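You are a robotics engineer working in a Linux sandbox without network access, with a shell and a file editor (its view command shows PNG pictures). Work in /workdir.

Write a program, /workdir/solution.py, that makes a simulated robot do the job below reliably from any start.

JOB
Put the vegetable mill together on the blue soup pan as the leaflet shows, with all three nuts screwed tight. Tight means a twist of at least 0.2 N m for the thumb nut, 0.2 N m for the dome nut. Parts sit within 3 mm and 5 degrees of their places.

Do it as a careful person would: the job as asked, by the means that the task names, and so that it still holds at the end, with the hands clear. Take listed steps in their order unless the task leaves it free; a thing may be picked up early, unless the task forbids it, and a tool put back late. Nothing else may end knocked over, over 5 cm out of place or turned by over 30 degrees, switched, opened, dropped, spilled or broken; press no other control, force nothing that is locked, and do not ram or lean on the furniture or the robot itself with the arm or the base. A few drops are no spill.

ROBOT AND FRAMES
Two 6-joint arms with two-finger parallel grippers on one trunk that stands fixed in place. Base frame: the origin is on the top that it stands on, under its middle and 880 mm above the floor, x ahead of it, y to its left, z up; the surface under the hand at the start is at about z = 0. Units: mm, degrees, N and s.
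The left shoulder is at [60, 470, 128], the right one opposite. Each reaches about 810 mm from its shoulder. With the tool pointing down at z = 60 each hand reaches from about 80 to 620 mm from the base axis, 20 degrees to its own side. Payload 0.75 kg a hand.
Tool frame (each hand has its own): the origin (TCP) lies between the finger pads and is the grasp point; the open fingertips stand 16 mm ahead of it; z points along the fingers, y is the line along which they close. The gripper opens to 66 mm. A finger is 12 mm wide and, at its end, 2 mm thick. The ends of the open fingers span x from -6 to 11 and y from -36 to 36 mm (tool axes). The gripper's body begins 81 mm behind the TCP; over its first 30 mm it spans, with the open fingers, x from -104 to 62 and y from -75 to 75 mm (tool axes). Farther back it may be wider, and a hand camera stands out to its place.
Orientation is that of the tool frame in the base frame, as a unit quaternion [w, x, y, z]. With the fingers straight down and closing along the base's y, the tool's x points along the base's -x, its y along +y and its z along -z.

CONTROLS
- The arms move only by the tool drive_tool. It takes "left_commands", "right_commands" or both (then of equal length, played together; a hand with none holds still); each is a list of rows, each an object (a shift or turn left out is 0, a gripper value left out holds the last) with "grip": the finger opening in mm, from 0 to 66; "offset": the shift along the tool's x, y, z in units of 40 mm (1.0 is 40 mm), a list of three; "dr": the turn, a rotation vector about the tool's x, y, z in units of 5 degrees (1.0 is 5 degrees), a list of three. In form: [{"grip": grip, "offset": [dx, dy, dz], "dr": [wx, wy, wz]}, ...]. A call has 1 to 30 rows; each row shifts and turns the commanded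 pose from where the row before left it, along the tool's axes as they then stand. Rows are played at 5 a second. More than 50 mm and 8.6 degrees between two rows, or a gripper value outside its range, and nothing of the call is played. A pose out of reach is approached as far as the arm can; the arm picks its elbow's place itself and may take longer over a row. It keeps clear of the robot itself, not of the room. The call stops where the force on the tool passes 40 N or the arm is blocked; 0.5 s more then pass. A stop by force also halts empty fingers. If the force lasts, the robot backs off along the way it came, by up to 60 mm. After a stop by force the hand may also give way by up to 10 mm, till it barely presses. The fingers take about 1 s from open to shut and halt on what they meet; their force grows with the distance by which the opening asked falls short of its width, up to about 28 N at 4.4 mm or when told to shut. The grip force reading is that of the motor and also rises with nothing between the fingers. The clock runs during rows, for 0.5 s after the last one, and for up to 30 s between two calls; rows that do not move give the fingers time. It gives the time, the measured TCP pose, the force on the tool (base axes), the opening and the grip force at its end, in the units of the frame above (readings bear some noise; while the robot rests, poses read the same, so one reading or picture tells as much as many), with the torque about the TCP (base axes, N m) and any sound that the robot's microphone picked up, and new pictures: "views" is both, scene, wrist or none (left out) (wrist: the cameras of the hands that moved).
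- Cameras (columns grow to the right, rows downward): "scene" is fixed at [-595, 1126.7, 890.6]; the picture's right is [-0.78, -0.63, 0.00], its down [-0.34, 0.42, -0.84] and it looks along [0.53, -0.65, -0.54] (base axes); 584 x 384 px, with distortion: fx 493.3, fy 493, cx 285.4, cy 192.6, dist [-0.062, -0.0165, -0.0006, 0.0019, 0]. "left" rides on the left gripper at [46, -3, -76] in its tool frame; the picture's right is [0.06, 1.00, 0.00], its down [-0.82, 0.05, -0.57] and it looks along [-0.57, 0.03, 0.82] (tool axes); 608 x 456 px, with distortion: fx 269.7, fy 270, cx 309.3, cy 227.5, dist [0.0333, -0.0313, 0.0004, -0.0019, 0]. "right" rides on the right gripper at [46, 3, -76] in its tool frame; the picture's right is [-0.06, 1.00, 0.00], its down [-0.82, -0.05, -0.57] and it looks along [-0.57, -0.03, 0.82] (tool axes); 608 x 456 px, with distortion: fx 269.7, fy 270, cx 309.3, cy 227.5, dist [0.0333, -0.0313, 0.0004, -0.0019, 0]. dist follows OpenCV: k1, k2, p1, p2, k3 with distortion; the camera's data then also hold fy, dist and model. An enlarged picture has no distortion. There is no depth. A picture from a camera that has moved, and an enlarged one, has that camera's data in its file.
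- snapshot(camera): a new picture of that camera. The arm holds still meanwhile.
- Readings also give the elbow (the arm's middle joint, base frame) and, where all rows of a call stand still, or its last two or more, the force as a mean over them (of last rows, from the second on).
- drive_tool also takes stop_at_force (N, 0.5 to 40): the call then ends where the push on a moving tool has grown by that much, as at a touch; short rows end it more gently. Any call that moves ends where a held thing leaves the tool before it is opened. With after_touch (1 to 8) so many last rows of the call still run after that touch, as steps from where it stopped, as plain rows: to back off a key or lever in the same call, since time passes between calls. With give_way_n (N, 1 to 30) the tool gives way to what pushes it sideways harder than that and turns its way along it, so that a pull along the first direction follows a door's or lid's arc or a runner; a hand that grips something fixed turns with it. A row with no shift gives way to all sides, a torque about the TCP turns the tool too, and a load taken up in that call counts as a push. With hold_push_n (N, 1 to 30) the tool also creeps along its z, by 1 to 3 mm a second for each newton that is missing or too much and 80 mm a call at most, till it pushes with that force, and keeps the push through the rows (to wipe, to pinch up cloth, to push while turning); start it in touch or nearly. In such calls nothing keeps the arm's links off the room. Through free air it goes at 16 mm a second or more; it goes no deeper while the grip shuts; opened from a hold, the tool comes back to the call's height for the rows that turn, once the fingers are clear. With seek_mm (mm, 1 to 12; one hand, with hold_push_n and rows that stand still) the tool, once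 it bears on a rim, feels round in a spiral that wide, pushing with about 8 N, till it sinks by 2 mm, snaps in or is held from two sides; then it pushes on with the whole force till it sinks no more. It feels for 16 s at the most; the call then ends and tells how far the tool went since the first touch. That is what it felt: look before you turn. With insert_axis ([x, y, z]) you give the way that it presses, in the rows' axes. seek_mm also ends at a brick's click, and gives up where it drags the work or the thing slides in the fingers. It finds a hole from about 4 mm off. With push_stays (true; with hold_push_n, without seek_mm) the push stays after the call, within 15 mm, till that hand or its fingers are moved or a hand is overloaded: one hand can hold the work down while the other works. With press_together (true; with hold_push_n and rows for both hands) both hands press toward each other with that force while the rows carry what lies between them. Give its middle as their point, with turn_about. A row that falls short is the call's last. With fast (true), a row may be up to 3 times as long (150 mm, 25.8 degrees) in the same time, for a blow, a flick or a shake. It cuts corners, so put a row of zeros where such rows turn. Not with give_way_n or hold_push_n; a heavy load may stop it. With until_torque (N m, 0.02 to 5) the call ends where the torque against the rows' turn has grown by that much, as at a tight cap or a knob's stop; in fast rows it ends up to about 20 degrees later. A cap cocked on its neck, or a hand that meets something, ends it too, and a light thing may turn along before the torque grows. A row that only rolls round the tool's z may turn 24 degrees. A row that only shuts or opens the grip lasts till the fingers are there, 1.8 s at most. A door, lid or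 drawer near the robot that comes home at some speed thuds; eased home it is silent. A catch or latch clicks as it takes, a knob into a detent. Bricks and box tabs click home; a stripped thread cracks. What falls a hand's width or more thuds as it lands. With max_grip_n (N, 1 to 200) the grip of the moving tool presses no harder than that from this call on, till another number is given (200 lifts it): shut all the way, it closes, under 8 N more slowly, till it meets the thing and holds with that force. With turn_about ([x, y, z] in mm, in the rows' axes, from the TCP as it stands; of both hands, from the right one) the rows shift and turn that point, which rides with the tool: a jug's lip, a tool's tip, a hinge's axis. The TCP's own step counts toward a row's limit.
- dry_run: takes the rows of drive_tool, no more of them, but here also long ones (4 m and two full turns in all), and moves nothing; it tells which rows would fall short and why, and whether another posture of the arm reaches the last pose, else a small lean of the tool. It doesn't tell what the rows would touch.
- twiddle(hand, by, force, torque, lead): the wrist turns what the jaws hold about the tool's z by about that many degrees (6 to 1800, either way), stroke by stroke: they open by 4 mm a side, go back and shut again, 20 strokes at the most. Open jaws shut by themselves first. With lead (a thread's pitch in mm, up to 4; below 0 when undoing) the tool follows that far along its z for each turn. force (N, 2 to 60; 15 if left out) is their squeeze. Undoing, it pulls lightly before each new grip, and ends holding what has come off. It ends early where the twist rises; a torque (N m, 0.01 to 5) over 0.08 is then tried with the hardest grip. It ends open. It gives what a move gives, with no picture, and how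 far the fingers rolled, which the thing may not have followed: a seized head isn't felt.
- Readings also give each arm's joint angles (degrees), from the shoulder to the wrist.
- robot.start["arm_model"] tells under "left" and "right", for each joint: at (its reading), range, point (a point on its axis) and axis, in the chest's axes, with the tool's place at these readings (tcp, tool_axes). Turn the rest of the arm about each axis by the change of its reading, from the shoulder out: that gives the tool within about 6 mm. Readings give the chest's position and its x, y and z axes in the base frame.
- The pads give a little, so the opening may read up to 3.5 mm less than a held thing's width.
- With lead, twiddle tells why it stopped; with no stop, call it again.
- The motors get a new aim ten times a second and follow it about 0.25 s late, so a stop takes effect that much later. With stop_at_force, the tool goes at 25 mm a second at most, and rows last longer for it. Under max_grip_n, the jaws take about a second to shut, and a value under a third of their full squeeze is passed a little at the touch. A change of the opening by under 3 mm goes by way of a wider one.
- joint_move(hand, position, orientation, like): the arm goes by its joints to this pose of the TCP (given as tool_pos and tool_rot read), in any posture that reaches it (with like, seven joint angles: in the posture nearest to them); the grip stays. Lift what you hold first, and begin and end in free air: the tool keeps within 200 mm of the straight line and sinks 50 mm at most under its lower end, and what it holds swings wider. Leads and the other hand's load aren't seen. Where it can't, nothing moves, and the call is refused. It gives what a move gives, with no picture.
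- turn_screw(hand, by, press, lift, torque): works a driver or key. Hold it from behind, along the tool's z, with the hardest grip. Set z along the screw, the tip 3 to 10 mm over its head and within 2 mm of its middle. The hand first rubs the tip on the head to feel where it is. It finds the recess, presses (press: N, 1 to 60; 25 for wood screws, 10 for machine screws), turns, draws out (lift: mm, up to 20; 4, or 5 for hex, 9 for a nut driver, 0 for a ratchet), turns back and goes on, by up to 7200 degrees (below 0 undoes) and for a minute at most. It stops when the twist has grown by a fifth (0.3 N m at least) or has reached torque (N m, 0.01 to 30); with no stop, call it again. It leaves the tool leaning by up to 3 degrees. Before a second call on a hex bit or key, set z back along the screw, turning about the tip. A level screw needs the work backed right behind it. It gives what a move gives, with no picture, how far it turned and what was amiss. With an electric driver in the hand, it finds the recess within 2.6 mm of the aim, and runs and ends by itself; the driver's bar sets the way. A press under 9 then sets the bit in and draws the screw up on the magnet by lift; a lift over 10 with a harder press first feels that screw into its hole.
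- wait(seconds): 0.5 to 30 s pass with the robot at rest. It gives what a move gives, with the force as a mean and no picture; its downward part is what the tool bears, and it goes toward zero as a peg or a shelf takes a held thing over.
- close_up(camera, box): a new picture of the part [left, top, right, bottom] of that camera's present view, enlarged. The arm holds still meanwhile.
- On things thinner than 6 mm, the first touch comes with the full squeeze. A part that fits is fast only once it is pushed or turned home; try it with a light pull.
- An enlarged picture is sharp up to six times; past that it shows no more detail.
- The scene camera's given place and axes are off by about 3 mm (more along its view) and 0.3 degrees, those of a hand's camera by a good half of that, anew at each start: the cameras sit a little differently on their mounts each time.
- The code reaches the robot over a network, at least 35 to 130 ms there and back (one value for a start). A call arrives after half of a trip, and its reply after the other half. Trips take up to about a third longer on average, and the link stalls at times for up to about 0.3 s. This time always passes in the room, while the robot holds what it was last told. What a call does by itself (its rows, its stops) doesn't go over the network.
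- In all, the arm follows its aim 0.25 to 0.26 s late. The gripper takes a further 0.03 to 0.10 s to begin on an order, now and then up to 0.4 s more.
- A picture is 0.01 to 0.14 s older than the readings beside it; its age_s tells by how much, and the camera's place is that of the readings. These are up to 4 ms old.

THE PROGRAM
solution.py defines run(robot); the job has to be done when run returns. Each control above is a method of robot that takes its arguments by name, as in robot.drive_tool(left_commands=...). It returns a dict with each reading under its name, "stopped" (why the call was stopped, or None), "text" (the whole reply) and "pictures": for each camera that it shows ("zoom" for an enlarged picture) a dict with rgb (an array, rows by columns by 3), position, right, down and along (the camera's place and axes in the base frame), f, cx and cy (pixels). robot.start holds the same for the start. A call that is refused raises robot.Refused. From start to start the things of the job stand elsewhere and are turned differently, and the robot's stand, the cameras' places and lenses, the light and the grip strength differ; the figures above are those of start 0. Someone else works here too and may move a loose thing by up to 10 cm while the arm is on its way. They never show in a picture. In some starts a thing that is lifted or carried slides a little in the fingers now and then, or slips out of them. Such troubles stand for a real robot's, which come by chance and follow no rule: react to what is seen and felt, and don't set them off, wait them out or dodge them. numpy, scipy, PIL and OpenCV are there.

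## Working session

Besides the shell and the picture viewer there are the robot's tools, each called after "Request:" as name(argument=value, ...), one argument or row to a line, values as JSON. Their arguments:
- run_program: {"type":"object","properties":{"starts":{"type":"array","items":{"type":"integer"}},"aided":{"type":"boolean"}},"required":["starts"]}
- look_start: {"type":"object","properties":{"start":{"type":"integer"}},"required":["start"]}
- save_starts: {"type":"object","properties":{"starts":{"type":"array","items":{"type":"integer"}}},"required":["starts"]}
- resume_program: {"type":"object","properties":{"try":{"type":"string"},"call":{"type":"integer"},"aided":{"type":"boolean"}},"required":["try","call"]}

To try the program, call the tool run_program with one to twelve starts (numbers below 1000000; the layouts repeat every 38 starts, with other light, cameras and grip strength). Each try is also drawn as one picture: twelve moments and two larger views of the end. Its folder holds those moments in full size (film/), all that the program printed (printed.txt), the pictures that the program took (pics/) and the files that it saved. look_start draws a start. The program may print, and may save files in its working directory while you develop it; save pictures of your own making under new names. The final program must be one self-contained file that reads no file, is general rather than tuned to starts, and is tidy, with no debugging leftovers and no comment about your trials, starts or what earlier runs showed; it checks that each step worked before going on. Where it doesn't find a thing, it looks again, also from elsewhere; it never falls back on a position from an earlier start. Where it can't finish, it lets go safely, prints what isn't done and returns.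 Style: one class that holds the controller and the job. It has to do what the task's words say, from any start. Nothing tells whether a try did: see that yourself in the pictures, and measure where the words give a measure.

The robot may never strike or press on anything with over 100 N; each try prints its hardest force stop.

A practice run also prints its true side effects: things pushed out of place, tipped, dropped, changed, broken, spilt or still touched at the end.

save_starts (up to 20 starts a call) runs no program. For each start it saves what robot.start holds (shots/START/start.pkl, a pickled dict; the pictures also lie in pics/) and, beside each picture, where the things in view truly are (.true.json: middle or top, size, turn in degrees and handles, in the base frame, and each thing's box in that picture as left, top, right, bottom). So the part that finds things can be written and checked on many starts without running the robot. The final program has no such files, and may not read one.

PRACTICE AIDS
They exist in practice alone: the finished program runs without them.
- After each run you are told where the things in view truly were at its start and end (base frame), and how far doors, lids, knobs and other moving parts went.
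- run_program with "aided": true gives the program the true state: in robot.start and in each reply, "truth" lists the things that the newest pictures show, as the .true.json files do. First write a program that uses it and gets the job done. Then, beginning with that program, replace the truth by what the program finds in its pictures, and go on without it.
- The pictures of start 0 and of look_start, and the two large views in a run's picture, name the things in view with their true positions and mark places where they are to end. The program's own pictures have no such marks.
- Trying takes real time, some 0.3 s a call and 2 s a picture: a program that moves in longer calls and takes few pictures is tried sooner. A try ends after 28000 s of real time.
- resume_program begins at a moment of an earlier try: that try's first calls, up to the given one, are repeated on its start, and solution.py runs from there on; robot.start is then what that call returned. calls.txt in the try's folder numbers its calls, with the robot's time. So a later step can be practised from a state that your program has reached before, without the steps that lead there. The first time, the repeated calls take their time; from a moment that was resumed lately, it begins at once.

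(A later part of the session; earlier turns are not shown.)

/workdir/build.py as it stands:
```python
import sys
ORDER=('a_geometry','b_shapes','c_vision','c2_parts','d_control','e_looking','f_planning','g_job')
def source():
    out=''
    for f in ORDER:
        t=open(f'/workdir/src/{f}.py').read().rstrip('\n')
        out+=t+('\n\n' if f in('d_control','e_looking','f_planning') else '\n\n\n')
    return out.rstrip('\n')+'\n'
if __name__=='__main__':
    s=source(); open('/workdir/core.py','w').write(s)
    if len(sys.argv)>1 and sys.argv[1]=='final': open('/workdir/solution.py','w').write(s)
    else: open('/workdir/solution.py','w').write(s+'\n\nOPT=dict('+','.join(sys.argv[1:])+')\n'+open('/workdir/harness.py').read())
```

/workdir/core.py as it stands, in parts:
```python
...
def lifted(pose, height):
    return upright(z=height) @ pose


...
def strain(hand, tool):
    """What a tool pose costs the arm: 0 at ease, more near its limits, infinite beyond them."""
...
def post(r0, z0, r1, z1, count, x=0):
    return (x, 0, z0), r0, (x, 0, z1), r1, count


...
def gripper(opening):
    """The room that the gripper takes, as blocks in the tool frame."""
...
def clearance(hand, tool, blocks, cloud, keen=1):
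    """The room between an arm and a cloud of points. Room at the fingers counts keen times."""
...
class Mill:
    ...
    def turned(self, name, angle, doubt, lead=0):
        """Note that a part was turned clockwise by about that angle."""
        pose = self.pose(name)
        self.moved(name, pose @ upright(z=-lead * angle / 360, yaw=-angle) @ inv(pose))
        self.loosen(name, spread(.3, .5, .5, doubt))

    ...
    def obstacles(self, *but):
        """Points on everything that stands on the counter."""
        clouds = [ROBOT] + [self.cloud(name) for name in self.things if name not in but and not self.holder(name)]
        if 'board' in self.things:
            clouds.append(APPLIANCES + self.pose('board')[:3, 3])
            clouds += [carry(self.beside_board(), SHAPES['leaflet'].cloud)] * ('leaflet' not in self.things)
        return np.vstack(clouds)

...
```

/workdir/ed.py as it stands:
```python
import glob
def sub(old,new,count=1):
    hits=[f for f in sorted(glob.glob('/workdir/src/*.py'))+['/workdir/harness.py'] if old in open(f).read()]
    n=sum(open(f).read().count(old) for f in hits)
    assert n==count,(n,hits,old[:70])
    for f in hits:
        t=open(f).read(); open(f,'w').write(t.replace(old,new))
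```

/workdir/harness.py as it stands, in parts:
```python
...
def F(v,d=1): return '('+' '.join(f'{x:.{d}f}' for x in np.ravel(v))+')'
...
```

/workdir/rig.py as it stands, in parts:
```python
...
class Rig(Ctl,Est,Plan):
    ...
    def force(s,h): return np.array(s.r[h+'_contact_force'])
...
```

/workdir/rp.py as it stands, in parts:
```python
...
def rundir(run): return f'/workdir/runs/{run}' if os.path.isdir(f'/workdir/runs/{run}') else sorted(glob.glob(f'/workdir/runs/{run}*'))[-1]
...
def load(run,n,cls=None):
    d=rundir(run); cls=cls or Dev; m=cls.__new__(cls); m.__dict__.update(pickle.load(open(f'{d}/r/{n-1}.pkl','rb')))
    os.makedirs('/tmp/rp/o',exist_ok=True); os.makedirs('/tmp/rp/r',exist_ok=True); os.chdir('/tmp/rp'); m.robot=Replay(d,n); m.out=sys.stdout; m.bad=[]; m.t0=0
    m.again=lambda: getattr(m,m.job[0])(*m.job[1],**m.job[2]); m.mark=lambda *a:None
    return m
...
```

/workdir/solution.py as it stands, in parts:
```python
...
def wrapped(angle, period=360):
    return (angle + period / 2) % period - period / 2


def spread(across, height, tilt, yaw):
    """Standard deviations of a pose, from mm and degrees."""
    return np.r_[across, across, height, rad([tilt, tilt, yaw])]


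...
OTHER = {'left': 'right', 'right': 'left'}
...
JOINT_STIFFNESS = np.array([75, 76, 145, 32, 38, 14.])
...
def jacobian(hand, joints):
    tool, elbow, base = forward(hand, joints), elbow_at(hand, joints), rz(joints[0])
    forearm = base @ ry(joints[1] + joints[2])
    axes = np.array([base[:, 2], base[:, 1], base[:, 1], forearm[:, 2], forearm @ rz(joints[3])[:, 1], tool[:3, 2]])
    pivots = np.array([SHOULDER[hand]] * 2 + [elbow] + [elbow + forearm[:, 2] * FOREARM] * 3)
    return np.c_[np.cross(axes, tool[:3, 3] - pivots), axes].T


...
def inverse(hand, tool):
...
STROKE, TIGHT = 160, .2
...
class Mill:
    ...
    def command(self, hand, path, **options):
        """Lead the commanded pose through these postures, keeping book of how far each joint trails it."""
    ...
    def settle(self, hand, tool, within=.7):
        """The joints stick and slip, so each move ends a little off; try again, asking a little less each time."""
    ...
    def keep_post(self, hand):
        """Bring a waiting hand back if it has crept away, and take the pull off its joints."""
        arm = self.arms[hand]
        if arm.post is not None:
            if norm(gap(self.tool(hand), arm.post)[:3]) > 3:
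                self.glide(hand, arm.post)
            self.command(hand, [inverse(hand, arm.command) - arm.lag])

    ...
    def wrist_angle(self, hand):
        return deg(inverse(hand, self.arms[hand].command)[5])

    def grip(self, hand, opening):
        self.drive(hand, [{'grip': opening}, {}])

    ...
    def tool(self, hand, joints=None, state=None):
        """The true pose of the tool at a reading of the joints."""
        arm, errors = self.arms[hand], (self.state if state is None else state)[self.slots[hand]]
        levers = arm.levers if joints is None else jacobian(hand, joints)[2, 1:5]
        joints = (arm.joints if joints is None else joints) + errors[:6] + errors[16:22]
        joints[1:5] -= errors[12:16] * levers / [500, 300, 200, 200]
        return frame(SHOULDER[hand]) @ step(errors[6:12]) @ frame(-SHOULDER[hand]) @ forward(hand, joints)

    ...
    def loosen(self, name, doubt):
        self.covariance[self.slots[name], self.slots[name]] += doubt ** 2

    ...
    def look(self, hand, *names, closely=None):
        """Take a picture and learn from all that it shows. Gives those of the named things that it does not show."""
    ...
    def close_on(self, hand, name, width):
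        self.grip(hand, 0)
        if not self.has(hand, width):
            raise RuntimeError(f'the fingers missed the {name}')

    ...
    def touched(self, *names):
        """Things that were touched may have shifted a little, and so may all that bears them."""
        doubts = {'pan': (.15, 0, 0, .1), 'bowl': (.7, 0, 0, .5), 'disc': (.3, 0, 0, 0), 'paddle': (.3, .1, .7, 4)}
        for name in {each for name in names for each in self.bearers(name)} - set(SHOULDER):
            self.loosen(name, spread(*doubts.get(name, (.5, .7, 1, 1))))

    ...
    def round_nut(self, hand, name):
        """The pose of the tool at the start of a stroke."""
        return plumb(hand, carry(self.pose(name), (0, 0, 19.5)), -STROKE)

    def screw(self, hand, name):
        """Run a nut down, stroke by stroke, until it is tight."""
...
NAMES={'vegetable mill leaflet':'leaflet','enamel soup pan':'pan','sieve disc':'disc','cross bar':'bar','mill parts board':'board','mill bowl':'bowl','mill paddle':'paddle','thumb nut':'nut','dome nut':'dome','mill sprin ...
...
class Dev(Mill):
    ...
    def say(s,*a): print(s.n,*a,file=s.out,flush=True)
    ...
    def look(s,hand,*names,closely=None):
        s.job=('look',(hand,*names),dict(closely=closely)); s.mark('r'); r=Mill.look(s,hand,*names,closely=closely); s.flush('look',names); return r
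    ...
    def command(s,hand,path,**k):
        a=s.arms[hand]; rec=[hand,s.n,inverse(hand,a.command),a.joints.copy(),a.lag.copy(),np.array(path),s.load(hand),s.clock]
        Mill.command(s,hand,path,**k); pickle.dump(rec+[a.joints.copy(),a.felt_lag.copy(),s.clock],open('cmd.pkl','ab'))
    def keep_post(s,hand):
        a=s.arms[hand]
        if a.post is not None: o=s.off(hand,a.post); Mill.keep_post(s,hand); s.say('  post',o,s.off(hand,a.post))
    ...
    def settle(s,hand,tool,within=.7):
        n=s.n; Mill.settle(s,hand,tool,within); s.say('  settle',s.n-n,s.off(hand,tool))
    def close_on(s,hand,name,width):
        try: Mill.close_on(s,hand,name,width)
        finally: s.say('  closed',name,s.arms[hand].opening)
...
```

```bash
cd /workdir; awk '$2=="roll"{ if($3>100) printf "\n%s [%s q%s %s] ",$1,($4=="stop"?"S":""),$(NF-2),$NF; else printf "%s ",$NF} END{print ""}' runs/043_start50/out.txt;  awk '$1>808 && $1<830 && $2=="roll"{printf "%s(q%s) ",$NF,$(NF-2)}' runs/042_start50/out.txt; echo;  awk '$1>740 && $1<840 && $2=="roll"{printf "%s(q%s) ",$NF,$(NF-2)}' runs/038_start2/out.txt; echo; awk '$1>800 && $1<865 && $2=="roll"{printf "%s(q%s) ",$NF,$(NF-2)}' runs/037_start0/out.txt; echo; grep -n -A12 "^def dome\|^def crank\|'dome'\|'crank'" src/b_shapes.py | head -60
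```

```text
778 [ q160 0.02] 
792 [S q-32 -0.08] 0.07 0.20 0.14 0.10 0.16 0.10 0.09 0.08 0.06 0.12 0.12 0.16 0.26 0.29 0.37 0.02 0.01 0.04 0.04 0.08 0.03 0.04 0.05 0.06 0.05 0.07 0.07 0.08 0.03 0.02 
844 [ q159 0.06] 
856 [S q-119 -0.03] 0.12 0.15 0.15 0.12 0.18 0.18 0.22 0.20 0.21 0.20 0.19 0.26 0.22 0.25 0.17 0.04 0.14 0.21 0.28 0.36 0.39 
0.28(q-159) 0.44(q-156) 0.47(q-152) 
0.03(q160) 0.06(q160) 0.06(q160) -0.08(q96) 0.03(q99) 0.08(q103) 0.10(q107) 0.09(q111) 0.12(q115) 0.13(q119) 0.14(q122) 0.16(q127) 0.16(q131) 0.16(q135) 0.21(q138) 0.17(q143) 0.18(q147) 0.19(q150) 0.19(q154) 0.25(q158) 0.24(q162) -0.14(q-153) 0.08(q-150) 0.06(q-146) 0.29(q-143) 0.28(q-139) 0.26(q-135) 0.52(q-132) 0.45(q-130) 0.04(q-49) 0.11(q-152) 
0.02(q160) 0.08(q159) 0.02(q134) 0.13(q138) 0.17(q141) 0.16(q146) 0.16(q149) 0.15(q153) 0.19(q157) 0.20(q162) 0.15(q165) -0.17(q-157) 0.03(q-154) 0.00(q-150) 0.21(q-147) 0.20(q-143) 0.25(q-139) 0.22(q-135) 0.28(q-131) 0.28(q-127) 0.26(q-123) 0.27(q-119) 0.24(q-115) 0.16(q-111) 0.14(q-106) 0.02(q-102) 0.24(q-99) 0.29(q-95) 0.27(q-91) 0.29(q-87) 0.29(q-83) 0.30(q-79) 0.30(q-75) 0.32(q-71) 0.35(q-67) 0.36(q-65) 
156:    'crank': shape(
157-        [oblong(-4, 4, -4, 4, 11.1, 5, 5), ring(7.8, 11.1, 12, KNOB), ring(11.4, 44.2, 16, KNOB), ring(7.1, 50, 14, KNOB)]
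158-        + [line((0, s * 10.5, z), (KNOB, s * 10.5, z), 20) for s in BOTH for z in (11.1, 0)]
159-        + [ring(10.5, z, 10, x, span) for z in (11.1, 0) for x, span in ((-1.8, (90, 270)), (68, (-90, 90)))],
160-        [post(7.8, 11.1, 11.4, 30, 8, KNOB), post(11.4, 30, 11.4, 44.2, 4, KNOB)],
161-        lathe((7.5, 11.1), (11.1, 30), (11.1, 44.2), (6.8, 49.7), (0, 49.7), x=KNOB)
162-        + [skin for x in (-1.8, 68) for skin in lathe((10.1, 0), (10.1, 10.8), (0, 10.8), x=x)],
163-        [box(0, KNOB, -10.5, 10.5, 0, 11.1)]),
164:    'dome': shape([ring(12.5, .4, 48, flute=.4), ring(12.4, 13.5, 36), ring(11, 17.3, 36)], [post(12.8, 2, 12.8, 12, 5)],
165-                  lathe((12, .4), (12, 12.5), (10.7, 17), (0, 17)), filling=[ring(4, 20, 4)]),
166-}
167-SHAPES['nut 1'] = SHAPES['nut 2'] = SHAPES.pop('nut')
168-
169-
```

```bash
cd /workdir; cat > e1.py <<'E'
from ed import sub
sub('''            snug = max(log.twists[-6:]) > .15 or self.roll(hand, STROKE - self.wrist_angle(hand), 11.5, until_torque=.12)
            tight = snug and self.tighten(hand, log)
            log.idle += [arm.twist] * (not snug)
            self.grip(hand, 38)
''','''            tight = self.tighten(hand, log) if log.snug else self.run_down(hand, log, press=7 * (name == 'dome'))
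            self.grip(hand, 38)
''')
sub("self.loosen('bowl', spread(1, 0, 0, 4) * snug)","self.loosen('bowl', spread(1, 0, 0, 4) * log.snug)")
sub('''    def tighten(self, hand, log):''','''    def run_down(self, hand, log, press):
        """One stroke with a loose nut. Pressed down, the paddle stays put instead of turning in the crank's play."""
        self.bear_down(hand, press)
        log.snug = self.roll(hand, STROKE - self.wrist_angle(hand), 11.5, until_torque=.12)
        if not log.snug:
            log.idle.append(self.arms[hand].twist)
            self.bear_down(hand, -press)
        return False

    def tighten(self, hand, log):''')
sub('''        for _ in range(15):
            if self.wrist_angle(hand) > STROKE + 4:
                break
            self.roll(hand, 4, rest=2)
''','''        for _ in range(15):
            self.roll(hand, 4, rest=2)
''')
sub('''                return True
        return False

    def spin(''','''                return True
        log.snug = max(log.twists[-6:]) > .09
        return False

    def spin(''')
sub('''    def roll(self, hand, angle, pace=22''','''    def bear_down(self, hand, force):
        """Shift the command so that the tool, held fast, presses down with that much more force."""
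        arm = self.arms[hand]
        if force:
            give = jacobian(hand, arm.joints)[2] / 1000 * force / JOINT_STIFFNESS
            self.command(hand, [inverse(hand, arm.command) - give])

    def roll(self, hand, angle, pace=22''')
sub("SimpleNamespace(idle=[.06], twists=[0, 0, 0])","SimpleNamespace(idle=[.06], twists=[0, 0, 0], snug=False)")
sub("range(14):\n            self.keep_post","range(16):\n            self.keep_post")
sub("        if 'truth' in r and r.get('pictures'): s.truth=r['truth']","        if 'truth' in r and r.get('pictures'): s.truth=r['truth']\n        s.newest=r.get('truth')")
sub("'twist %.2f'%s.arms[hand].twist)","'twist %.2f'%s.arms[hand].twist)")
E
python3 e1.py
cat > xp.py <<'E'
hand='left'; name='dome'; arm=m.arms[hand]
for l in m.nuts.values(): l.snug=False
def tr():
    T={NAMES.get(x['name']):x for x in m.newest}
    if not all(k in T for k in('crank','paddle','dome')): return 'TR -'
    return 'TR off %d z %d tilt %d rel %d padd %d Fz %.0f z %.1f'%(wrapped(T['crank']['yaw']-T['paddle']['yaw'],90),T['dome']['foot_top_z'][0],T['crank']['tilt'],wrapped(T['dome']['yaw']-T['paddle']['yaw']),T['paddle']['yaw'],m.f_left[2],m.tool(hand)[2,3])
old=m.roll
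def roll(*a,**k):
    r=old(*a,**k); m.say(tr(),'tw %.2f'%arm.twist,a[1:]); return r
type(m).roll=lambda s,*a,**k: roll(*a,**k)
m.screw(hand,name); m.say('TIGHT')
for j in range(2):
    m.roll(hand,-STROKE-m.wrist_angle(hand)); m.look(hand,name,'bowl','crank')
    m.settle(hand,m.round_nut(hand,name),1); m.keep_post(OTHER[hand]); m.close_on(hand,name,25)
    for k in range(12): m.roll(hand,4,rest=2)
    m.grip(hand,38); m.touched('bowl','crank')
m.look(hand,name,'bowl','crank'); m.say(tr())
E
python3 build.py "ck='runs/042_start50/r/768.pkl'" "xp='xp.py'"; python3 -c "import ast;ast.parse(open('solution.py').read())"
```

```text
(no output)
```

Request:
resume_program(
  try="042_start50",
  call=768,
  aided=true,
)

```text
start 50: the program ran to its end; ended at 1123 s after 97 calls; force stops 0; side effects: none; picture: runs/044_start50/film.png
truly, at the start (base frame, mm): enamel soup pan middle [360.0, 120.0, 43.0], turned -90.0 degrees; mill bowl middle [376.0, 413.0, 47.0], turned -171.0 degrees; sieve disc middle [288.0, -80.0, 18.0], turned 90.0 degrees; mill paddle middle [432.0, -80.0, 62.0], turned 90.0 degrees; mill spring middle [475.0, -238.0, 29.0], turned 90.0 degrees; cross bar middle [360.0, -183.0, 25.0], turned 0.0 degrees; mill crank middle [267.0, -238.0, 34.0], turned -180.0 degrees; thumb nut middle [175.0, -134.0, 8.0], turned 106.0 degrees; thumb nut middle [60.0, -77.0, 8.0], turned 101.0 degrees; dome nut middle [336.0, -238.0, 19.0], turned 90.0 degrees; mill parts board middle [360.0, -138.0, 13.0], turned -90.0 degrees; switch middle [552.0, -332.0, 22.0], turned to -7.0 degrees (shut -7.0, open 7.0); vegetable mill leaflet middle [367.0, -498.0, 133.0], turned -95.0 degrees; lid middle [669.0, -320.0, 120.0], turned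 to -0.0 degrees (shut 0.0, open 88.0); switch middle [614.0, 142.0, 20.0], turned to -7.0 degrees (shut -7.0, open 7.0); reamer middle [670.0, -60.0, 171.0], turned to 0.0 degrees (shut 0.0, open 90.0)
truly, at the end (base frame, mm): enamel soup pan middle [338.0, 156.0, 43.0], turned -87.0 degrees; mill bowl middle [295.0, 159.0, 120.0], turned -95.0 degrees; sieve disc middle [339.0, 156.0, 85.0], turned 109.0 degrees; mill paddle middle [338.0, 154.0, 131.0], turned -133.0 degrees; mill spring middle [338.0, 155.0, 126.0], turned 48.0 degrees; cross bar middle [338.0, 154.0, 151.0], turned 86.0 degrees; mill crank middle [316.0, 128.0, 182.0], turned -131.0 degrees; thumb nut middle [347.0, 263.0, 163.0], turned 86.0 degrees; thumb nut middle [330.0, 47.0, 163.0], turned 145.0 degrees; dome nut middle [338.0, 153.0, 180.0], turned -164.0 degrees; mill parts board middle [360.0, -138.0, 13.0], turned -90.0 degrees; switch middle [614.0, 142.0, 20.0], turned to -7.0 degrees (shut -7.0, open 7.0); raclette pan middle [644.0, 214.0, 47.0], turned -90.0 degrees; third upper bench drawer from the left middle [163.0, -67.0, -126.0], slid to 0.0 (shut 0.0, open 405.0); reamer middle [670.0, -60.0, 171.0], turned to 0.0 degrees (shut 0.0, open 90.0); raclette grill middle [690.0, 270.0, 59.0], turned -90.0 degrees
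truly, parts that move: switch turns from -7 (shut) to 7 (open) degrees: -7 at the start, -7 to -7 on the way, -7 at the end; lid turns from 0 (shut) to 88 (open) degrees: -0 at the start, -0 to -0 on the way, -0 at the end; switch turns from -7 (shut) to 7 (open) degrees: -7 at the start, -7 to -7 on the way, -7 at the end; reamer turns from 0 (shut) to 90 (open) degrees: 0 at the start, 0 to 0 on the way, 0 at the end; switch turns from -7 (shut) to 7 (open) degrees: -7 at the start, -7 to -7 on the way, -7 at the end; third upper bench drawer from the left slides from 0 (shut) to 405 (open) mm: 0 at the start, 0 to 0 on the way, 0 at the end
```

```bash
cd /workdir; grep -E " TR |TIGHT|closed|Trace|Error" runs/044_start50/out.txt | cut -c1-110 | sed 's/TR //; s/tilt/t/; s/ (4,)//' | paste - - | column -t -s$'\t' | cut -c1-200
```

```text
bash: column: command not found
```

```bash
cd /workdir; grep -E " TR |TIGHT|closed|Trace|Error" runs/044_start50/out.txt | cut -c1-110 | sed 's/TR //; s/tilt/t/; s/ (4,)//; s/padd/p/'
```

```text
783   closed dome 24.9
785 off 1 z 171 t 5 rel -80 p -129 Fz 19 z 192.6 tw 0.05 (np.float64(322.84214060227913), 11.5)
788 off 0 z 171 t 5 rel -80 p -129 Fz 0 z 192.6 tw -0.02 (np.float64(-320.0),)
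793   closed dome 24.6
795 off 1 z 170 t 3 rel -43 p -131 Fz 11 z 188.5 tw 0.09 (np.float64(322.25653126102054), 11.5)
798 off 1 z 170 t 3 rel -43 p -131 Fz -2 z 189.0 tw -0.03 (np.float64(-320.0),)
804   closed dome 23.4
806 off 1 z 169 t 0 rel 36 p -130 Fz -0 z 189.8 tw -0.06 (np.float64(322.5705801536269), 11.5)
808 off 1 z 169 t 1 rel 35 p -129 Fz -0 z 189.7 tw -0.02 (np.float64(-276.7317578730113),)
814   closed dome 23.4
815 off 1 z 169 t 1 rel 36 p -132 Fz 0 z 189.5 tw 0.06
816 off 1 z 169 t 1 rel 34 p -133 Fz -0 z 189.6 tw 0.16
817 off 1 z 169 t 1 rel 31 p -133 Fz 0 z 189.3 tw 0.17
818 off 1 z 169 t 1 rel 27 p -133 Fz 0 z 189.4 tw 0.17
819 off 1 z 169 t 1 rel 23 p -133 Fz 1 z 189.4 tw 0.17
820 off 2 z 169 t 2 rel 21 p -134 Fz 1 z 189.5 tw 0.20
821 off 1 z 170 t 2 rel 20 p -135 Fz -0 z 189.6 tw 0.30
822 off 1 z 170 t 2 rel 19 p -137 Fz -0 z 189.7 tw 0.41
823 off 1 z 170 t 2 rel 17 p -138 Fz -0 z 189.8 tw 0.48
824 off 1 z 170 t 3 rel 15 p -139 Fz 0 z 190.5 tw 0.52
826 TIGHT
827 off 1 z 169 t 2 rel 14 p -133 Fz -2 z 190.7 tw -0.01 (np.float64(-38.7083397542673),)
832   closed dome 24.8
833 off 1 z 169 t 2 rel 14 p -134 Fz -0 z 188.6 tw 0.19
834 off 1 z 169 t 2 rel 10 p -134 Fz -0 z 188.6 tw 0.19
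835 off 1 z 169 t 2 rel 6 p -134 Fz 3 z 188.5 tw 0.21
836 off 2 z 169 t 2 rel 3 p -135 Fz 4 z 188.4 tw 0.22
837 off 2 z 169 t 2 rel -1 p -135 Fz 3 z 188.3 tw 0.23
838 off 2 z 169 t 2 rel -5 p -135 Fz 2 z 188.3 tw 0.23
839 off 1 z 169 t 2 rel -9 p -135 Fz 3 z 188.3 tw 0.23
840 off 1 z 169 t 2 rel -13 p -135 Fz 3 z 188.3 tw 0.26
841 off 1 z 169 t 2 rel -17 p -135 Fz -1 z 188.4 tw 0.24
842 off 1 z 169 t 2 rel -21 p -135 Fz 4 z 188.2 tw 0.24
843 off 2 z 169 t 2 rel -24 p -136 Fz -0 z 188.3 tw 0.25
844 off 2 z 169 t 2 rel -27 p -136 Fz 3 z 188.2 tw 0.29
846 off 2 z 169 t 2 rel -28 p -133 Fz -1 z 188.3 tw -0.01 (np.float64(-46.34080663006387),)
851   closed dome 24.9
852 off 2 z 169 t 3 rel -28 p -134 Fz -0 z 191.9 tw 0.24
853 off 2 z 169 t 3 rel -28 p -136 Fz -1 z 192.2 tw 0.28
854 off 2 z 169 t 3 rel -28 p -137 Fz 1 z 192.4 tw 0.27
855 off 2 z 170 t 3 rel -28 p -134 Fz 0 z 192.8 tw 0.03
856 off 1 z 170 t 2 rel -29 p -133 Fz -0 z 192.8 tw 0.13
857 off 2 z 170 t 2 rel -28 p -134 Fz -0 z 192.9 tw 0.19
858 off 1 z 170 t 3 rel -29 p -135 Fz -0 z 193.0 tw 0.17
859 off 2 z 170 t 3 rel -28 p -137 Fz -0 z 193.1 tw 0.28
860 off 2 z 170 t 3 rel -29 p -138 Fz 0 z 193.3 tw 0.37
861 off 2 z 170 t 4 rel -29 p -139 Fz -0 z 193.5 tw 0.44
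862 off 1 z 170 t 4 rel -30 p -139 Fz 0 z 193.7 tw 0.42
863 off 2 z 170 t 4 rel -30 p -140 Fz -3 z 194.1 tw 0.44
865 off 2 z 169 t 2 rel -31 p -133 Fz -2 z 194.6
```

```bash
cd /workdir; cat > t_nut.py <<'E'
from rp import *
import re
for run in sys.argv[1:]:
    d=rundir(run); print('==',run); L=[l.split() for l in open(d+'/out.txt')]; cur=None; last=None; seq=[]
    for w in L:
        if len(w)<3: continue
        if w[1]=='STEP': cur=w[3]+w[4] if w[2]=='fasten' else None; last=None; cur and print(cur)
        if not cur or cur.startswith('dome'): continue
        if w[1]=='closed': seq.append('c'+w[-1])
        if w[1]=='roll': seq.append(('[%s%s q%s]'%(w[2],'S'*(w[3]=='stop'),w[-3]) if float(w[2])>5 else '')+w[-1].replace('0.',''))
        if w[1]=='look' and seq:
            t=pickle.load(open(f'{d}/r/p{w[2]}.pkl','rb'))[3] or []
            N=sorted([x for x in t if x['name']=='thumb nut' and x['centre'][2]>150],key=lambda x:x['centre'][1]); B=[x for x in t if x['name']=='mill bowl']
            if B: print('  ',w[0],' '.join(seq)[-150:],'=> rel',[(int(wrapped(x['yaw']-B[0]['yaw'])),x['foot_top_z'][0]) for x in N],'bowl',B[0]['yaw']); seq=[]
E
python3 t_nut.py 042_start50 040_start2 | grep -v "^   [0-9]* c[0-9.]* \[32[0-9] q1[56].\]-\?0[0-9] =>XX" | cut -c1-220
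```

```text
== 042_start50
nut1
   359 c25.9 => rel [] bowl -90.0
   392 c25.9 [323 q160]04 => rel [(-112, 160.0)] bowl -90.0
   399 c25.1 [323 q160]04 => rel [(-77, 159.0)] bowl -89.0
   406 c24.0 [322 q160]03 => rel [(-43, 158.0)] bowl -88.0
   412 c24.8 [323 q160]02 => rel [(-1, 157.0)] bowl -87.0
   419 c24.9 [323 q160]06 => rel [(39, 157.0)] bowl -87.0
   425 c25.6 [323 q160]02 => rel [(77, 156.0)] bowl -87.0
   442 c25.9 [323S q73]-16 18 24 30 21 20 09 13 26 29 35 40 39 => rel [(-180, 155.0)] bowl -86.0
nut2
   459 c25.9 => rel [(-180, 155.0)] bowl -86.0
   496 c24.8 [322 q160]04 => rel [(-57, 160.0), (-179, 155.0)] bowl -87.0
   503 c24.0 [322 q160]05 => rel [(-18, 159.0), (-179, 155.0)] bowl -88.0
   510 c24.8 [322 q160]05 => rel [(26, 158.0), (-180, 155.0)] bowl -88.0
   518 c24.8 [322 q160]06 => rel [(74, 157.0), (-179, 155.0)] bowl -90.0
   524 c24.9 [323 q160]05 => rel [(118, 157.0), (-179, 155.0)] bowl -90.0
   532 c24.8 [322 q160]05 => rel [(162, 156.0), (-179, 155.0)] bowl -91.0
   547 c25.0 [323S q102]-13 15 18 20 22 30 26 33 35 39 42 => rel [(-121, 155.0), (-179, 155.0)] bowl -94.0
dometry
== 040_start2
```

```bash
cd /workdir; cat src/f_planning.py
```

```text
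    # ------------------------------------------------------------ keeping clear

    def load(self, hand):
        return next((name for name, thing in self.things.items() if thing.on == hand), None)

    def cloud(self, name):
        return carry(self.pose(name), SHAPES[name].cloud)

    def obstacles(self, *but):
        """Points on everything that stands on the counter."""
        clouds = [ROBOT] + [self.cloud(name) for name in self.things if name not in but and not self.holder(name)]
        if 'board' in self.things:
            clouds.append(APPLIANCES + self.pose('board')[:3, 3])
            clouds += [carry(self.beside_board(), SHAPES['leaflet'].cloud)] * ('leaflet' not in self.things)
        return np.vstack(clouds)

    def arm_cloud(self, hand):
        tool, load = self.tool(hand), self.load(hand)
        chain = [backed(tool, 110)[:3, 3], backed(tool, HAND_LENGTH)[:3, 3], elbow_at(hand, self.arms[hand].joints)]
        links = [np.linspace(a, b, 10)[:, None] + 35 * ALL_WAYS for a, b in zip(chain, chain[1:])]
        body = [dots((-25, 25), range(-75, 76, 25), -95), dots(range(-104, 65, 21), (-14, 14), -85),
                *(dots(0, (-40, 40), z) for z in range(-70, 20, 20))]
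        return np.vstack([*np.vstack(links), carry(tool, np.vstack(body)), *([self.cloud(load)] if load else [])])

    def gauge(self, hand):
        """A function that gives the free room round an arm and its load at a posture, and where the tool is then."""
        load, blocks = self.load(hand), gripper(self.arms[hand].opening)
        cloud = np.vstack([self.obstacles(), self.arm_cloud(OTHER[hand])])
        lowest = np.r_[dots(0, (-35, 35), 16), dots((-104, 64), (-30, 30), -81), dots((-60, 60), (-60, 60), -220)]
        if load:
            points, ways = carry(self.pose_in(hand, load), SHAPES[load].cloud), ALL_WAYS @ self.pose_in(hand, load)[:3, :3].T
            blocks, lowest = blocks + [np.c_[ways, (points @ ways.T).max(0)]], np.r_[lowest, points]

        def room(joints):
            tool = self.tool(hand, joints)
            return min(clearance(hand, tool, blocks, cloud), carry(tool, lowest)[:, 2].min() - 20), tool[:3, 3]
        return room

    def route(self, hand, goal):
        """Postures that lead to a true pose of the tool: over what is in the way, by as little as is safe, or round it."""
        start, finish = self.arms[hand].joints, inverse(hand, within_reach(hand, self.reading_for(hand, goal)))
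        room = self.gauge(hand)
        ends = [room(start), room(finish)]

        def free(joints):
            spare, place = room(joints)
            return spare >= min(margin, *(least - 4 + .15 * norm(place - end) for least, end in ends))

        def nearby():
            joints = np.clip((start, finish)[self.rng.integers(2)] + self.rng.normal(size=6) * .3, JOINT_MIN, JOINT_MAX)
            return np.clip(raised(hand, joints, self.rng.uniform(100, 400)), JOINT_MIN + .1, JOINT_MAX - .1)

        for margin in (25 + 3 * self.setbacks, 15):
            for height in (0, *np.arange(min(end[2] for _, end in ends) + 25, 430, 25)):
                postures = [start, raised(hand, start, height), raised(hand, finish, height), finish]
                if all(map(free, through(postures, 20)[::-1])):
                    return postures
            if postures := way_round(start, finish, free, nearby):
                return postures
        raise RuntimeError(f'the {hand} hand has no free way')

    def travel(self, hand, goal):
        if not self.arms[OTHER[hand]].parked and self.arms[OTHER[hand]].post is None:
            self.park(OTHER[hand])
        self.withdraw(hand)
        self.follow(hand, through(self.route(hand, goal), 30 if self.load(hand) else 40))

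    def park(self, hand):
        self.withdraw(hand)
        self.follow(hand, through(self.route(hand, frame(SHOULDER[hand] * (3, .85, 2.55)) @ DOWN), 40))
        self.arms[hand].parked = True

    def withdraw(self, hand):
        """Leave the work the way the hand came in: upward with a part, else backward with open fingers."""
        arm = self.arms[hand]
        if arm.way_out and self.load(hand):
            self.glide(hand, lifted(self.tool(hand), arm.way_out), 8)
        elif arm.way_out:
            self.grip(hand, arm.wide)
            self.glide(hand, backed(self.tool(hand), arm.way_out))
        arm.way_out, arm.post = 0, None
        self.bring_in_step(hand)

    # ------------------------------------------------------------ searching

    def viewpoint(self, hands, points, weights):
        """The hand and pose from which most of these points can be seen, and how well each."""
        options, cloud = [], self.obstacles()
        safe = 'leaflet' in self.things and all(arm.views >= 3 for arm in self.arms.values())
        for hand in hands:
            arm = self.arms[hand]
            free = np.pad(self.clear_of_fingers(arm.view)[1:-1, 1:-1] > .5, 1).astype(np.uint8)
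            free = np.minimum(cv2.distanceTransform(free, cv2.DIST_L2, 3) / 35, 1)
            for x, y, z, yaw, lean in self.rng.uniform((90, -380, 230 if safe else 320, -180, -10),
                                                       (420, 490, 320, 180, 20), (900, 5)):
                tool = frame((x, y, z), rz(rad(yaw)) @ ry(rad(lean))) @ DOWN
                if strain(hand, tool) < 1:
                    local = carry(inv(tool @ arm.mount), points)
                    columns, rows = pixels(arm.view, local).astype(int).clip(0, arm.view.size - 1).T
                    seen = free[rows, columns] * (local[:, 2] > 20) * np.clip(2.2 - norm(local, axis=1) / 300, 0, 1)
                    effort = 1 + .04 * np.abs(inverse(hand, tool) - arm.joints).sum() + .2 * arm.parked
                    options.append((weights @ seen / effort, effort, hand, tool, seen))
        best = (0, None)
        for most, effort, hand, tool, seen in sorted(options, key=lambda option: -option[0])[:150]:
            if most > best[0] and clearance(hand, tool, gripper(66), cloud) > 35:
                seen = seen * ~self.screened(points, (tool @ self.arms[hand].mount)[:3, 3])
                best = max(best, (weights @ seen / effort, (hand, tool, seen)), key=lambda option: option[0])
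        if best[1] is None:
            raise RuntimeError('there is no place to look from')
        return best[1]

    def view_more(self, points, weights, hands=SHOULDER):
        """Go where most is to be seen. Gives the hand, and lowers the weights of what it sees."""
        hand, tool, seen = self.viewpoint([hand for hand in hands if not self.load(hand)], points, weights)
        self.withdraw(hand)
        self.grip(hand, 66)
        self.travel(hand, tool)
        weights *= 1 - .8 * seen
        return hand

    def find(self, *names, views=14):
        """Look from one place after another until these things are found and both arms know their errors."""
        points = dots(range(-30, 520, 25), range(-460, 800, 25), 22)
        unseen, hinted = np.ones(len(points)), {}
        for _ in range(views):
            wanted = [name for name in names if name not in self.things]
            novices = [hand for hand, arm in self.arms.items() if arm.views < 3]
            if not wanted and not novices:
                return
            hints = {name: self.hints[name] for name in wanted if name in self.hints}
            hints.update({name: self.pose(name)[:3, 3] for name in self.things if novices and not wanted})
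            for name, place in hints.items():
                if name not in hinted or norm(place - hinted[name]) > 30:
                    hinted[name] = place
                    unseen += 6 * np.exp(-(norm(points[:, :2] - place[:2], axis=1) / 90) ** 2)
            unseen *= self.on_counter(points)
            hand = self.view_more(points, unseen, novices if novices and len(wanted) < 3 else SHOULDER)
            self.survey(hand)

    def inspect(self, name, *places, views=2):
        """Look at a thing and at the bowl from wherever these places on the thing show best."""
        points = carry(self.pose(name), np.vstack(places))
        weights = np.ones(len(points))
        for _ in range(views):
            self.look(self.view_more(points, weights), 'bowl', name, closely=carry(self.pose('bowl'), (0, 0, 20)))

    def need(self, *names):
        self.find(*names)
        for name in names:
            if name not in self.things:
                raise RuntimeError(f'the {name} was not found')

    # ------------------------------------------------------------ choosing hands and grasps

    def effort(self, hand, tools, blocks=(), cloud=None):
        """What it costs a hand to pass these true poses of the tool; infinite where it cannot."""
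        if any(norm(to_wrist(hand, tool)) > 625 for tool in tools):
            return np.inf
        error = inv(self.tool(hand, inverse(hand, tools[0]))) @ tools[0]
        cost = max(strain(hand, tool @ error) for tool in tools) + (inverse(hand, tools[0])[5] / 4) ** 2
        if cost < np.inf and blocks:
            room = min(clearance(hand, tool, blocks, cloud, keen=3) for tool in tools)
            return np.inf if room < 3 else cost + (max(0, 22 - room) / 6) ** 2
        return cost

    def under_tips(self, tool):
        """The room between the fingertips and the counter or the board."""
        tips = carry(tool, (0, 0, 16))
        return tips[2] - self.footing(tips)[0]

    def best_way(self, name, seats, grasps, opening, entry, origin=None):
        """The cheapest way to bring a thing, from where it is or from origin, to one of these poses, each given with a
        cost of its own. Gives (cost, hand, grasp, pose)."""
        best, cloud, blocks, costs = (np.inf, None, None, None), self.obstacles(name), gripper(opening), {}
        least = min([bias for bias, _ in seats], default=0)

        def cost(hand, tool, height):
            key = hand, height, (tool.round(2) + 0.).tobytes()
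            if key not in costs:
                costs[key] = self.effort(hand, [tool, lifted(tool, height), backed(tool, 22)], blocks, cloud)
            return costs[key]

        if origin is None and self.holder(name):
            starts = [(-least, self.holder(name), self.pose_in(name, self.holder(name)))]
        else:
            origin = self.pose(name) if origin is None else origin
            starts = [(bias - least + self.setbacks * self.rng.random() + cost(hand, origin @ grasp, 18), hand, grasp)
                      for hand in SHOULDER for bias, grasp in grasps if self.under_tips(origin @ grasp) > -1.5]
        for price, hand, grasp in sorted(starts, key=lambda start: start[0]):
            for bias, seat in seats:
                if price + bias < best[0]:
                    best = cheapest([best, (price + bias + cost(hand, seat @ grasp, entry + 8), hand, grasp, seat)])
        return best

    def turner(self, nut):
        """The cost and the hand for turning a nut that stands at this point."""
        return cheapest([(self.effort(hand, [plumb(hand, nut + (0, 0, z), 0) for z in (22, 34)]), hand)
                         for hand in SHOULDER])

    def knob_hold(self, axle, yaws, cloud):
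        """The best way for the second hand to hold the crank at one of these yaws, as (cost, hand, yaw, grasp)."""
        hand, blocks, best = OTHER[self.turner(axle + (0, 0, 95))[1]], gripper(50), (np.inf, None, 0, None)
        for (bias, grasp), yaw in product(STRADDLES, yaws):
            if bias < best[0]:
                tool = upright(*axle, yaw) @ grasp
                best = cheapest([best, (bias + self.effort(hand, [tool, backed(tool, 50)], blocks, cloud), hand, yaw, grasp)])
        return best

    def ease_of(self, bowl):
        """What it would cost to turn the nuts and hold the crank with the bowl in this pose, and to have its
        handle over the other parts."""
        cost = sum(self.turner(carry(bowl, point))[0] for point in ((STUD, 0, 89), (-STUD, 0, 89), (0, 0, 103)))
        if cost < np.inf:
            cloud = np.vstack([self.obstacles(*PARTS), carry(bowl, SHAPES['bowl'].cloud)])
            cost += self.knob_hold(carry(bowl, (0, 0, 8)), range(0, 360, 15), cloud)[0]
        ways = [norm((self.pose(name)[:3, 3] - carry(bowl, (0, -170, 0)))[:2]) for name in PARTS if name in self.things]
        return cost + sum(max(0, 130 - way) / 30 for way in ways[1:])

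    def seats(self, name):
        """The poses in which a part may be put on the mill, each with what it costs later on."""
        seats = [self.pose(PARTS[name].on) @ seat for seat in PARTS[name].seats]
        if name == 'bowl':
            return [(min(self.ease_of(seat), 50), seat) for seat in seats]
        if name == 'paddle':
            yaw = self.knob_hold(seats[0][:3, 3], range(0, 360, 10), self.obstacles('paddle'))[2]
            return [(min(2, abs(wrapped(yaw_of(seat) - yaw)) / 10), seat) for seat in seats]
        taken = [self.pose(nut)[:3, 3] for nut in NUTS if name in NUTS and nut in self.done]
        return [(0, seat) for seat in seats if all(norm(seat[:3, 3] - place) > STUD for place in taken)]

    def room_at(self, name, poses):
        """How far a thing would be from all others in each of these poses."""
        tree = KDTree(self.obstacles(name))
        return [tree.query(carry(pose, SHAPES[name].cloud))[0].min() for pose in poses]

    def free_places(self, name, hands):
        """Poses in which a part can stand on the counter, each with a cost: it should be near these hands and alone."""
        places = np.array([point for point in dots(range(60, 400, 30), range(-240, 700, 30), 0)
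                           if self.footing(point) == (0, 0)])
        rooms = KDTree(self.obstacles(name)[:, :2]).query(places[:, :2])[0]
        costs = (np.maximum(0, 120 - rooms) / 25 + norm(places - self.pose(name)[:3, 3], axis=1) / 300
                 + sum(np.maximum(0, norm(places - SHOULDER[hand], axis=1) - 560) / 25 for hand in hands))
        options = [(costs[i], upright(*places[i], yaw)) for i in [i for i in np.argsort(costs) if rooms[i] > 35][:24]
                   for yaw in range(0, 360, 30)]
        return [option for option, room in zip(options, self.room_at(name, [pose for _, pose in options])) if room > 18]

    def next_move(self, name):
        """How to move a part next, as (hand, grasp, base, pose): onto its seat, or, where one hand can hardly do that,
        onto a free place on the counter."""
        part, seats = PARTS[name], self.seats(name)
        hold, detour = (part.grasps, part.opening), 50 if name in ('bowl', 'paddle') or self.holder(name) else 4
        cost, hand, grasp, seat = self.best_way(name, seats, *hold, part.entry + part.rest)
        best, places = (cost, hand, grasp, part.on, seat), self.free_places(name, SHOULDER) if cost > detour else []
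        for tries in range(30):
            first, hand, grasp, place = self.best_way(name, places, *hold, 10)
            if first + detour + tries >= best[0]:
                break
            second = self.best_way(name, seats, *hold, part.entry + part.rest, place)[0]
            best = cheapest([best, (first + detour + second, hand, grasp, None, place)])
            places = [(bias, other) for bias, other in places if norm(other[:3, 3] - place[:3, 3]) > 1
                      or len(part.seats) < 3 and other is not place]
        if best[1] is None:
            raise RuntimeError(f'no hand can move the {name}')
        return *best[1:4], inv(self.pose(best[3])) @ best[4]
```

```bash
cd /workdir; sed -n 60,169p src/b_shapes.py; ls runs/044_start50/o | tail -12
```

```text
    return SimpleNamespace(edges=edges, tubes=tubes, skins=np.array(skins, float), blocks=blocks, cloud=cloud)


def hidden(points, eye, model):
    """Which points the model hides from the eye."""
    distance = norm(eye - points, axis=1, keepdims=True)
    ray = (eye - points) / distance
    points, result = points + ray, np.zeros(len(points), bool)
    with np.errstate(all='ignore'):
        if len(model.skins):
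            centre, r0, z0, r1, z1 = model.skins.T
            x, y, z = points[:, :1] - centre, points[:, 1:2], points[:, 2:] - z0
            radius, growth = r0 + (r1 - r0) / (z1 - z0) * z, (r1 - r0) / (z1 - z0) * ray[:, 2:]
            a = ray[:, :1] ** 2 + ray[:, 1:2] ** 2 - growth ** 2
            b = x * ray[:, :1] + y * ray[:, 1:2] - radius * growth
            root = np.sqrt(b * b - a * (x * x + y * y - radius ** 2))
            for way in ((root - b) / a, (-root - b) / a):
                share = (z + way * ray[:, 2:]) / (z1 - z0)
                result |= ((way > 0) & (way < distance) & (share >= 0) & (share <= 1)).any(1)
        for planes in model.blocks:
            slope = ray @ planes[:, :3].T
            way = (planes[:, 3] - points @ planes[:, :3].T) / slope
            enter, leave = np.where(slope < 0, way, 0).max(1), np.where(slope >= 0, way, 1e9).min(1)
            result |= np.maximum(enter, 0) < np.minimum(leave, distance[:, 0])
    return result


def fingers(opening):
    """The fingers as the hand's camera sees them, in the tool frame."""
    edges, blocks = [], []
    for side in (1, -1):
        tip = np.array([(7.3, .2, 16.5), (-1.4, 0, 16.5), (-22, 5, -52), (7.3, 2, 16.5), (19, 22, -40),
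                        (19, 4, -37), (-22, 24, -55), (-25, 6, -60)])
        root = np.array([(x, y, z) for y in (3.5, 27)
                         for x, z in ((19, -36), (25, -40), (27, -47), (20, -58), (-20, -60), (-20, -75), (10, -75))])
        tip, root = [(points + [0, opening / 2, 0]) * [1, side, 1] for points in (tip, root)]
        edges += [line(tip[0], tip[1], 6), line(tip[1], tip[2], 24), line(tip[3], .3 * tip[3] + .7 * tip[4], 16)]
        blocks += [hull(tip, 2), hull(root, 1.7)]
    return shape(edges, blocks=blocks)


def gripper(opening):
    """The room that the gripper takes, as blocks in the tool frame."""
    finger = np.array([(x, opening / 2 + y, z) for z, xs, thick in ((16, (-4, 9), 2.5), (-45, (-22, 27), 25),
                                                                    (-81, (-22, 22), 28))
                       for x in xs for y in (0, thick)])
    return [hull(finger), hull(finger * [1, -1, 1]), box(-30, 30, -75, 75, -110, -81), box(30, 64, -14, 14, -97, -73),
            box(-104, -30, -24, 24, -140, -81), box(-35, 35, -35, 35, -235, -110)]


# Each part has its origin at its foot, on its axis; that of the crank is under its square hole.
BOTH = (1, -1)
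STUD, KNOB = 108, 66.5
NUTS = ('nut 1', 'nut 2')
PAGE = np.array([[1, 0, 0], [0, .5, -.866], [0, .866, .5]])
SHAPES = {
    'pan': shape(
        [ring(87.8, 85, 120), ring(82.7, 85, 120), ring(83.4, 6, 60)],
        [post(83.2, 10, 86.7, 75, 14)] + [((s * 108.8, -15, 68.6), 4.2, (s * 108.8, 15, 68.6), 4.2, 12) for s in BOTH]
        + [((s * 90, t * 23, 67.7), 4.2, (s * 106, t * 20, 67.6), 4.2, 6) for s in BOTH for t in BOTH],
        lathe((0, 3), (80.2, 3), (83, 83.5), (87.2, 83.5), (82.2, 0)),
        filling=[ring(85, z, 60) for z in (30, 58)]),
    'bowl': shape(
        [ring(98.1, 70, 120), ring(94.8, 70, 120), ring(49.8, 2.9, 80), ring(61.1, 11.9, 60), ring(92.2, 14.7, 80)]
        + [oblong(x, x + 30, -13.9, 13.9, 74.1, 10, 10) for x in (93, -123)]
        + [ring(2.2, 94, 6, s * STUD) for s in BOTH] + [oblong(-11, 11, -184.4, -113, z, 4, 16, 5) for z in (72.6, 61)],
        [post(2.8, 77, 2.8, 92, 6, s * STUD) for s in BOTH],
        lathe((50.3, 0), (50.3, 2.6), (61.4, 2.6), (61.6, 11.6), (95.1, 69.7), (97.6, 69.7), (64.1, 14.4), (91.7, 14.4))
        + [skin for s in BOTH for skin in lathe((2.6, 73), (2.6, 92), x=s * STUD)],
        [box(x, x + 30, -13.9, 13.9, 70, 74.1) for x in (93, -123)] + [box(-11, 11, -184.4, -113, 61, 72.6)],
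        [ring(61 + .587 * (z - 12), z, 60) for z in (26, 41, 56)]),
    'board': shape([oblong(-137.5, 137.5, -125, 125, z, 40, 40, 4) for z in (9, 0)],
                   blocks=[box(-137.3, 137.3, -124.8, 124.8, 0, 8.8)]),
    'leaflet': shape(
        [oblong(-210, 210, 2, 308, 0, 40, 30) @ np.kron(np.eye(2), PAGE.T)],
        blocks=[hull([PAGE @ (x, y, z) for x in (-209, 209) for y in (1, 296) for z in (-.5, -3)])],
        filling=[line((x, -9, -15), (x, 162, 281), 17) for x in range(-210, 211, 20)]
        + [line((x, 0, 0), (x, 193, 0), 12) for x in (-210, 210)]),
    'disc': shape([ring(60, 3, 100), ring(11.1, 18, 30), ring(4.2, 18, 20)], [post(11.1, 4, 11.1, 17, 6)],
                  lathe((59.5, 0), (59.5, 2.5), (10.8, 2.5), (10.8, 17.5), (0, 17.5))),
    'paddle': shape(
        [ring(10.8, 25.5, 24), ring(5.5, 78.4, 16), ring(2.1, 100.5, 6), ring(56, 3.6, 70, span=(-90, -360), rise=20.8),
         line((0, -12, 22), (0, -56, 3.2), 36), line((12, 0, 24.2), (56, 0, 24.4), 36), oblong(-3.7, 3.7, -3.7, 3.7, 89, 5, 5)]
        + [line((s * 3.7, t * 3.7, 79.5), (s * 3.7, t * 3.7, 89), 4) for s in BOTH for t in BOTH],
        [post(5.5, 27.5, 5.5, 78.4, 16), post(2.9, 90, 2.9, 98, 5)],
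        lathe((10.5, 25.2), (5.2, 25.2), (5.2, 78.1), (0, 78.1), (2.5, 89), (2.5, 99), (0, 99)),
        [box(-3.7, 3.7, -3.7, 3.7, 70, 89)]
        + [hull([rz(rad(-90 - angle)) @ point for angle in range(first, first + 46, 15)
                 for point in ((12, 0, 20), (55, 0, 2 + .077 * angle))]) for first in range(0, 270, 45)],
        [ring(30, 22, 16), ring(4, 0, 4)]),
    'spring': shape([ring(radius, z, count, rise=4.75) for radius, z, count in ((8.35, 35.25, 36), (6.95, 35.25, 30), (8.4, 0, 48))],
                    [post(8.8, 3, 8.8, 36, 10)], lathe((8, 3), (8, 34))),
    'bar': shape([oblong(-122, 122, -12.9, 12.9, z, 40, 5, 7) for z in (7.7, .3)] + [ring(6.1, 8, 24)]
                 + [ring(3.6, 8, 16, s * STUD) for s in BOTH], blocks=[box(-122, 122, -12.9, 12.9, .5, 7.5)]),
    'nut': shape([ring(13, z, 48, flute=.45) for z in (16, 5.1)] + [ring(3.1, 16, 16)],
                 skins=lathe((12.5, 5.1), (12.5, 15.7), (0, 15.7))),
    'crank': shape(
        [oblong(-4, 4, -4, 4, 11.1, 5, 5), ring(7.8, 11.1, 12, KNOB), ring(11.4, 44.2, 16, KNOB), ring(7.1, 50, 14, KNOB)]
        + [line((0, s * 10.5, z), (KNOB, s * 10.5, z), 20) for s in BOTH for z in (11.1, 0)]
        + [ring(10.5, z, 10, x, span) for z in (11.1, 0) for x, span in ((-1.8, (90, 270)), (68, (-90, 90)))],
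        [post(7.8, 11.1, 11.4, 30, 8, KNOB), post(11.4, 30, 11.4, 44.2, 4, KNOB)],
        lathe((7.5, 11.1), (11.1, 30), (11.1, 44.2), (6.8, 49.7), (0, 49.7), x=KNOB)
        + [skin for x in (-1.8, 68) for skin in lathe((10.1, 0), (10.1, 10.8), (0, 10.8), x=x)],
        [box(0, KNOB, -10.5, 10.5, 0, 11.1)]),
    'dome': shape([ring(12.5, .4, 48, flute=.4), ring(12.4, 13.5, 36), ring(11, 17.3, 36)], [post(12.8, 2, 12.8, 12, 5)],
                  lathe((12, .4), (12, 12.5), (10.7, 17), (0, 17)), filling=[ring(4, 20, 4)]),
}
SHAPES['nut 1'] = SHAPES['nut 2'] = SHAPES.pop('nut')


0773.jpg
0775.jpg
0777.jpg
0789.jpg
0799.jpg
0809.jpg
0826.jpg
0828.jpg
0847.jpg
0865.jpg
```

```bash
cd /workdir; cat > xp.py <<'E'
hand='left'; name='dome'; arm=m.arms[hand]; R=m.arms['right']
for l in m.nuts.values(): l.snug=False
def tr():
    T={NAMES.get(x['name']):x for x in m.newest}
    if not all(k in T for k in('crank','paddle','dome')): return 'TR -'
    return 'TR o%d z%d t%d/%d rel %d p%d F%s z%.1f op %.1f'%(wrapped(T['crank']['yaw']-T['paddle']['yaw'],90),T['dome']['foot_top_z'][0],T['crank']['tilt'],T['bowl']['tilt'] if 'bowl' in T else -1,wrapped(T['dome']['yaw']-T['paddle']['yaw']),T['paddle']['yaw'],F(m.f_left,0),m.tool(hand)[2,3],arm.opening)
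old=m.roll
def roll(*a,**k):
    r=old(*a,**k)
    if a[1]>0: m.say(tr(),'tw %.2f'%arm.twist)
    return r
type(m).roll=lambda s,*a,**k: roll(*a,**k)
for dz in (0,-10,-16,-20,-24): m.say('room',dz,clearance('right',lifted(R.post,dz),gripper(30),m.obstacles('crank')),strain('right',lifted(R.post,dz)))
m.say('post',F(R.post[:3,3]),F(R.post[:3,0],2),F(R.post[:3,2],2))
R.post=lifted(R.post,-19); m.grip('right',40); m.settle('right',R.post,1); m.keep_post('right'); m.grip('right',27); m.look('right','crank','bowl')
m.look(hand,name,'bowl','crank'); log=m.nuts[name]; grips=0
while grips<5:
    m.settle(hand,m.round_nut(hand,name),1); m.keep_post(OTHER[hand]); m.close_on(hand,name,25); start=deg(arm.joints[5])
    if log.snug:
        grips+=1
        for k in range(12):
            m.roll(hand,4,rest=2)
            if arm.twist>.45: break
    else: m.run_down(hand,log,7)
    m.grip(hand,38); m.turned(name,deg(arm.joints[5])-start,10,lead=1); m.touched('bowl','crank')
    m.roll(hand,-STROKE-m.wrist_angle(hand)); m.look(hand,name,'bowl','crank')
m.say(tr())
E
python3 build.py "ck='runs/042_start50/r/768.pkl'" "xp='xp.py'"
```

```text
(no output)
```

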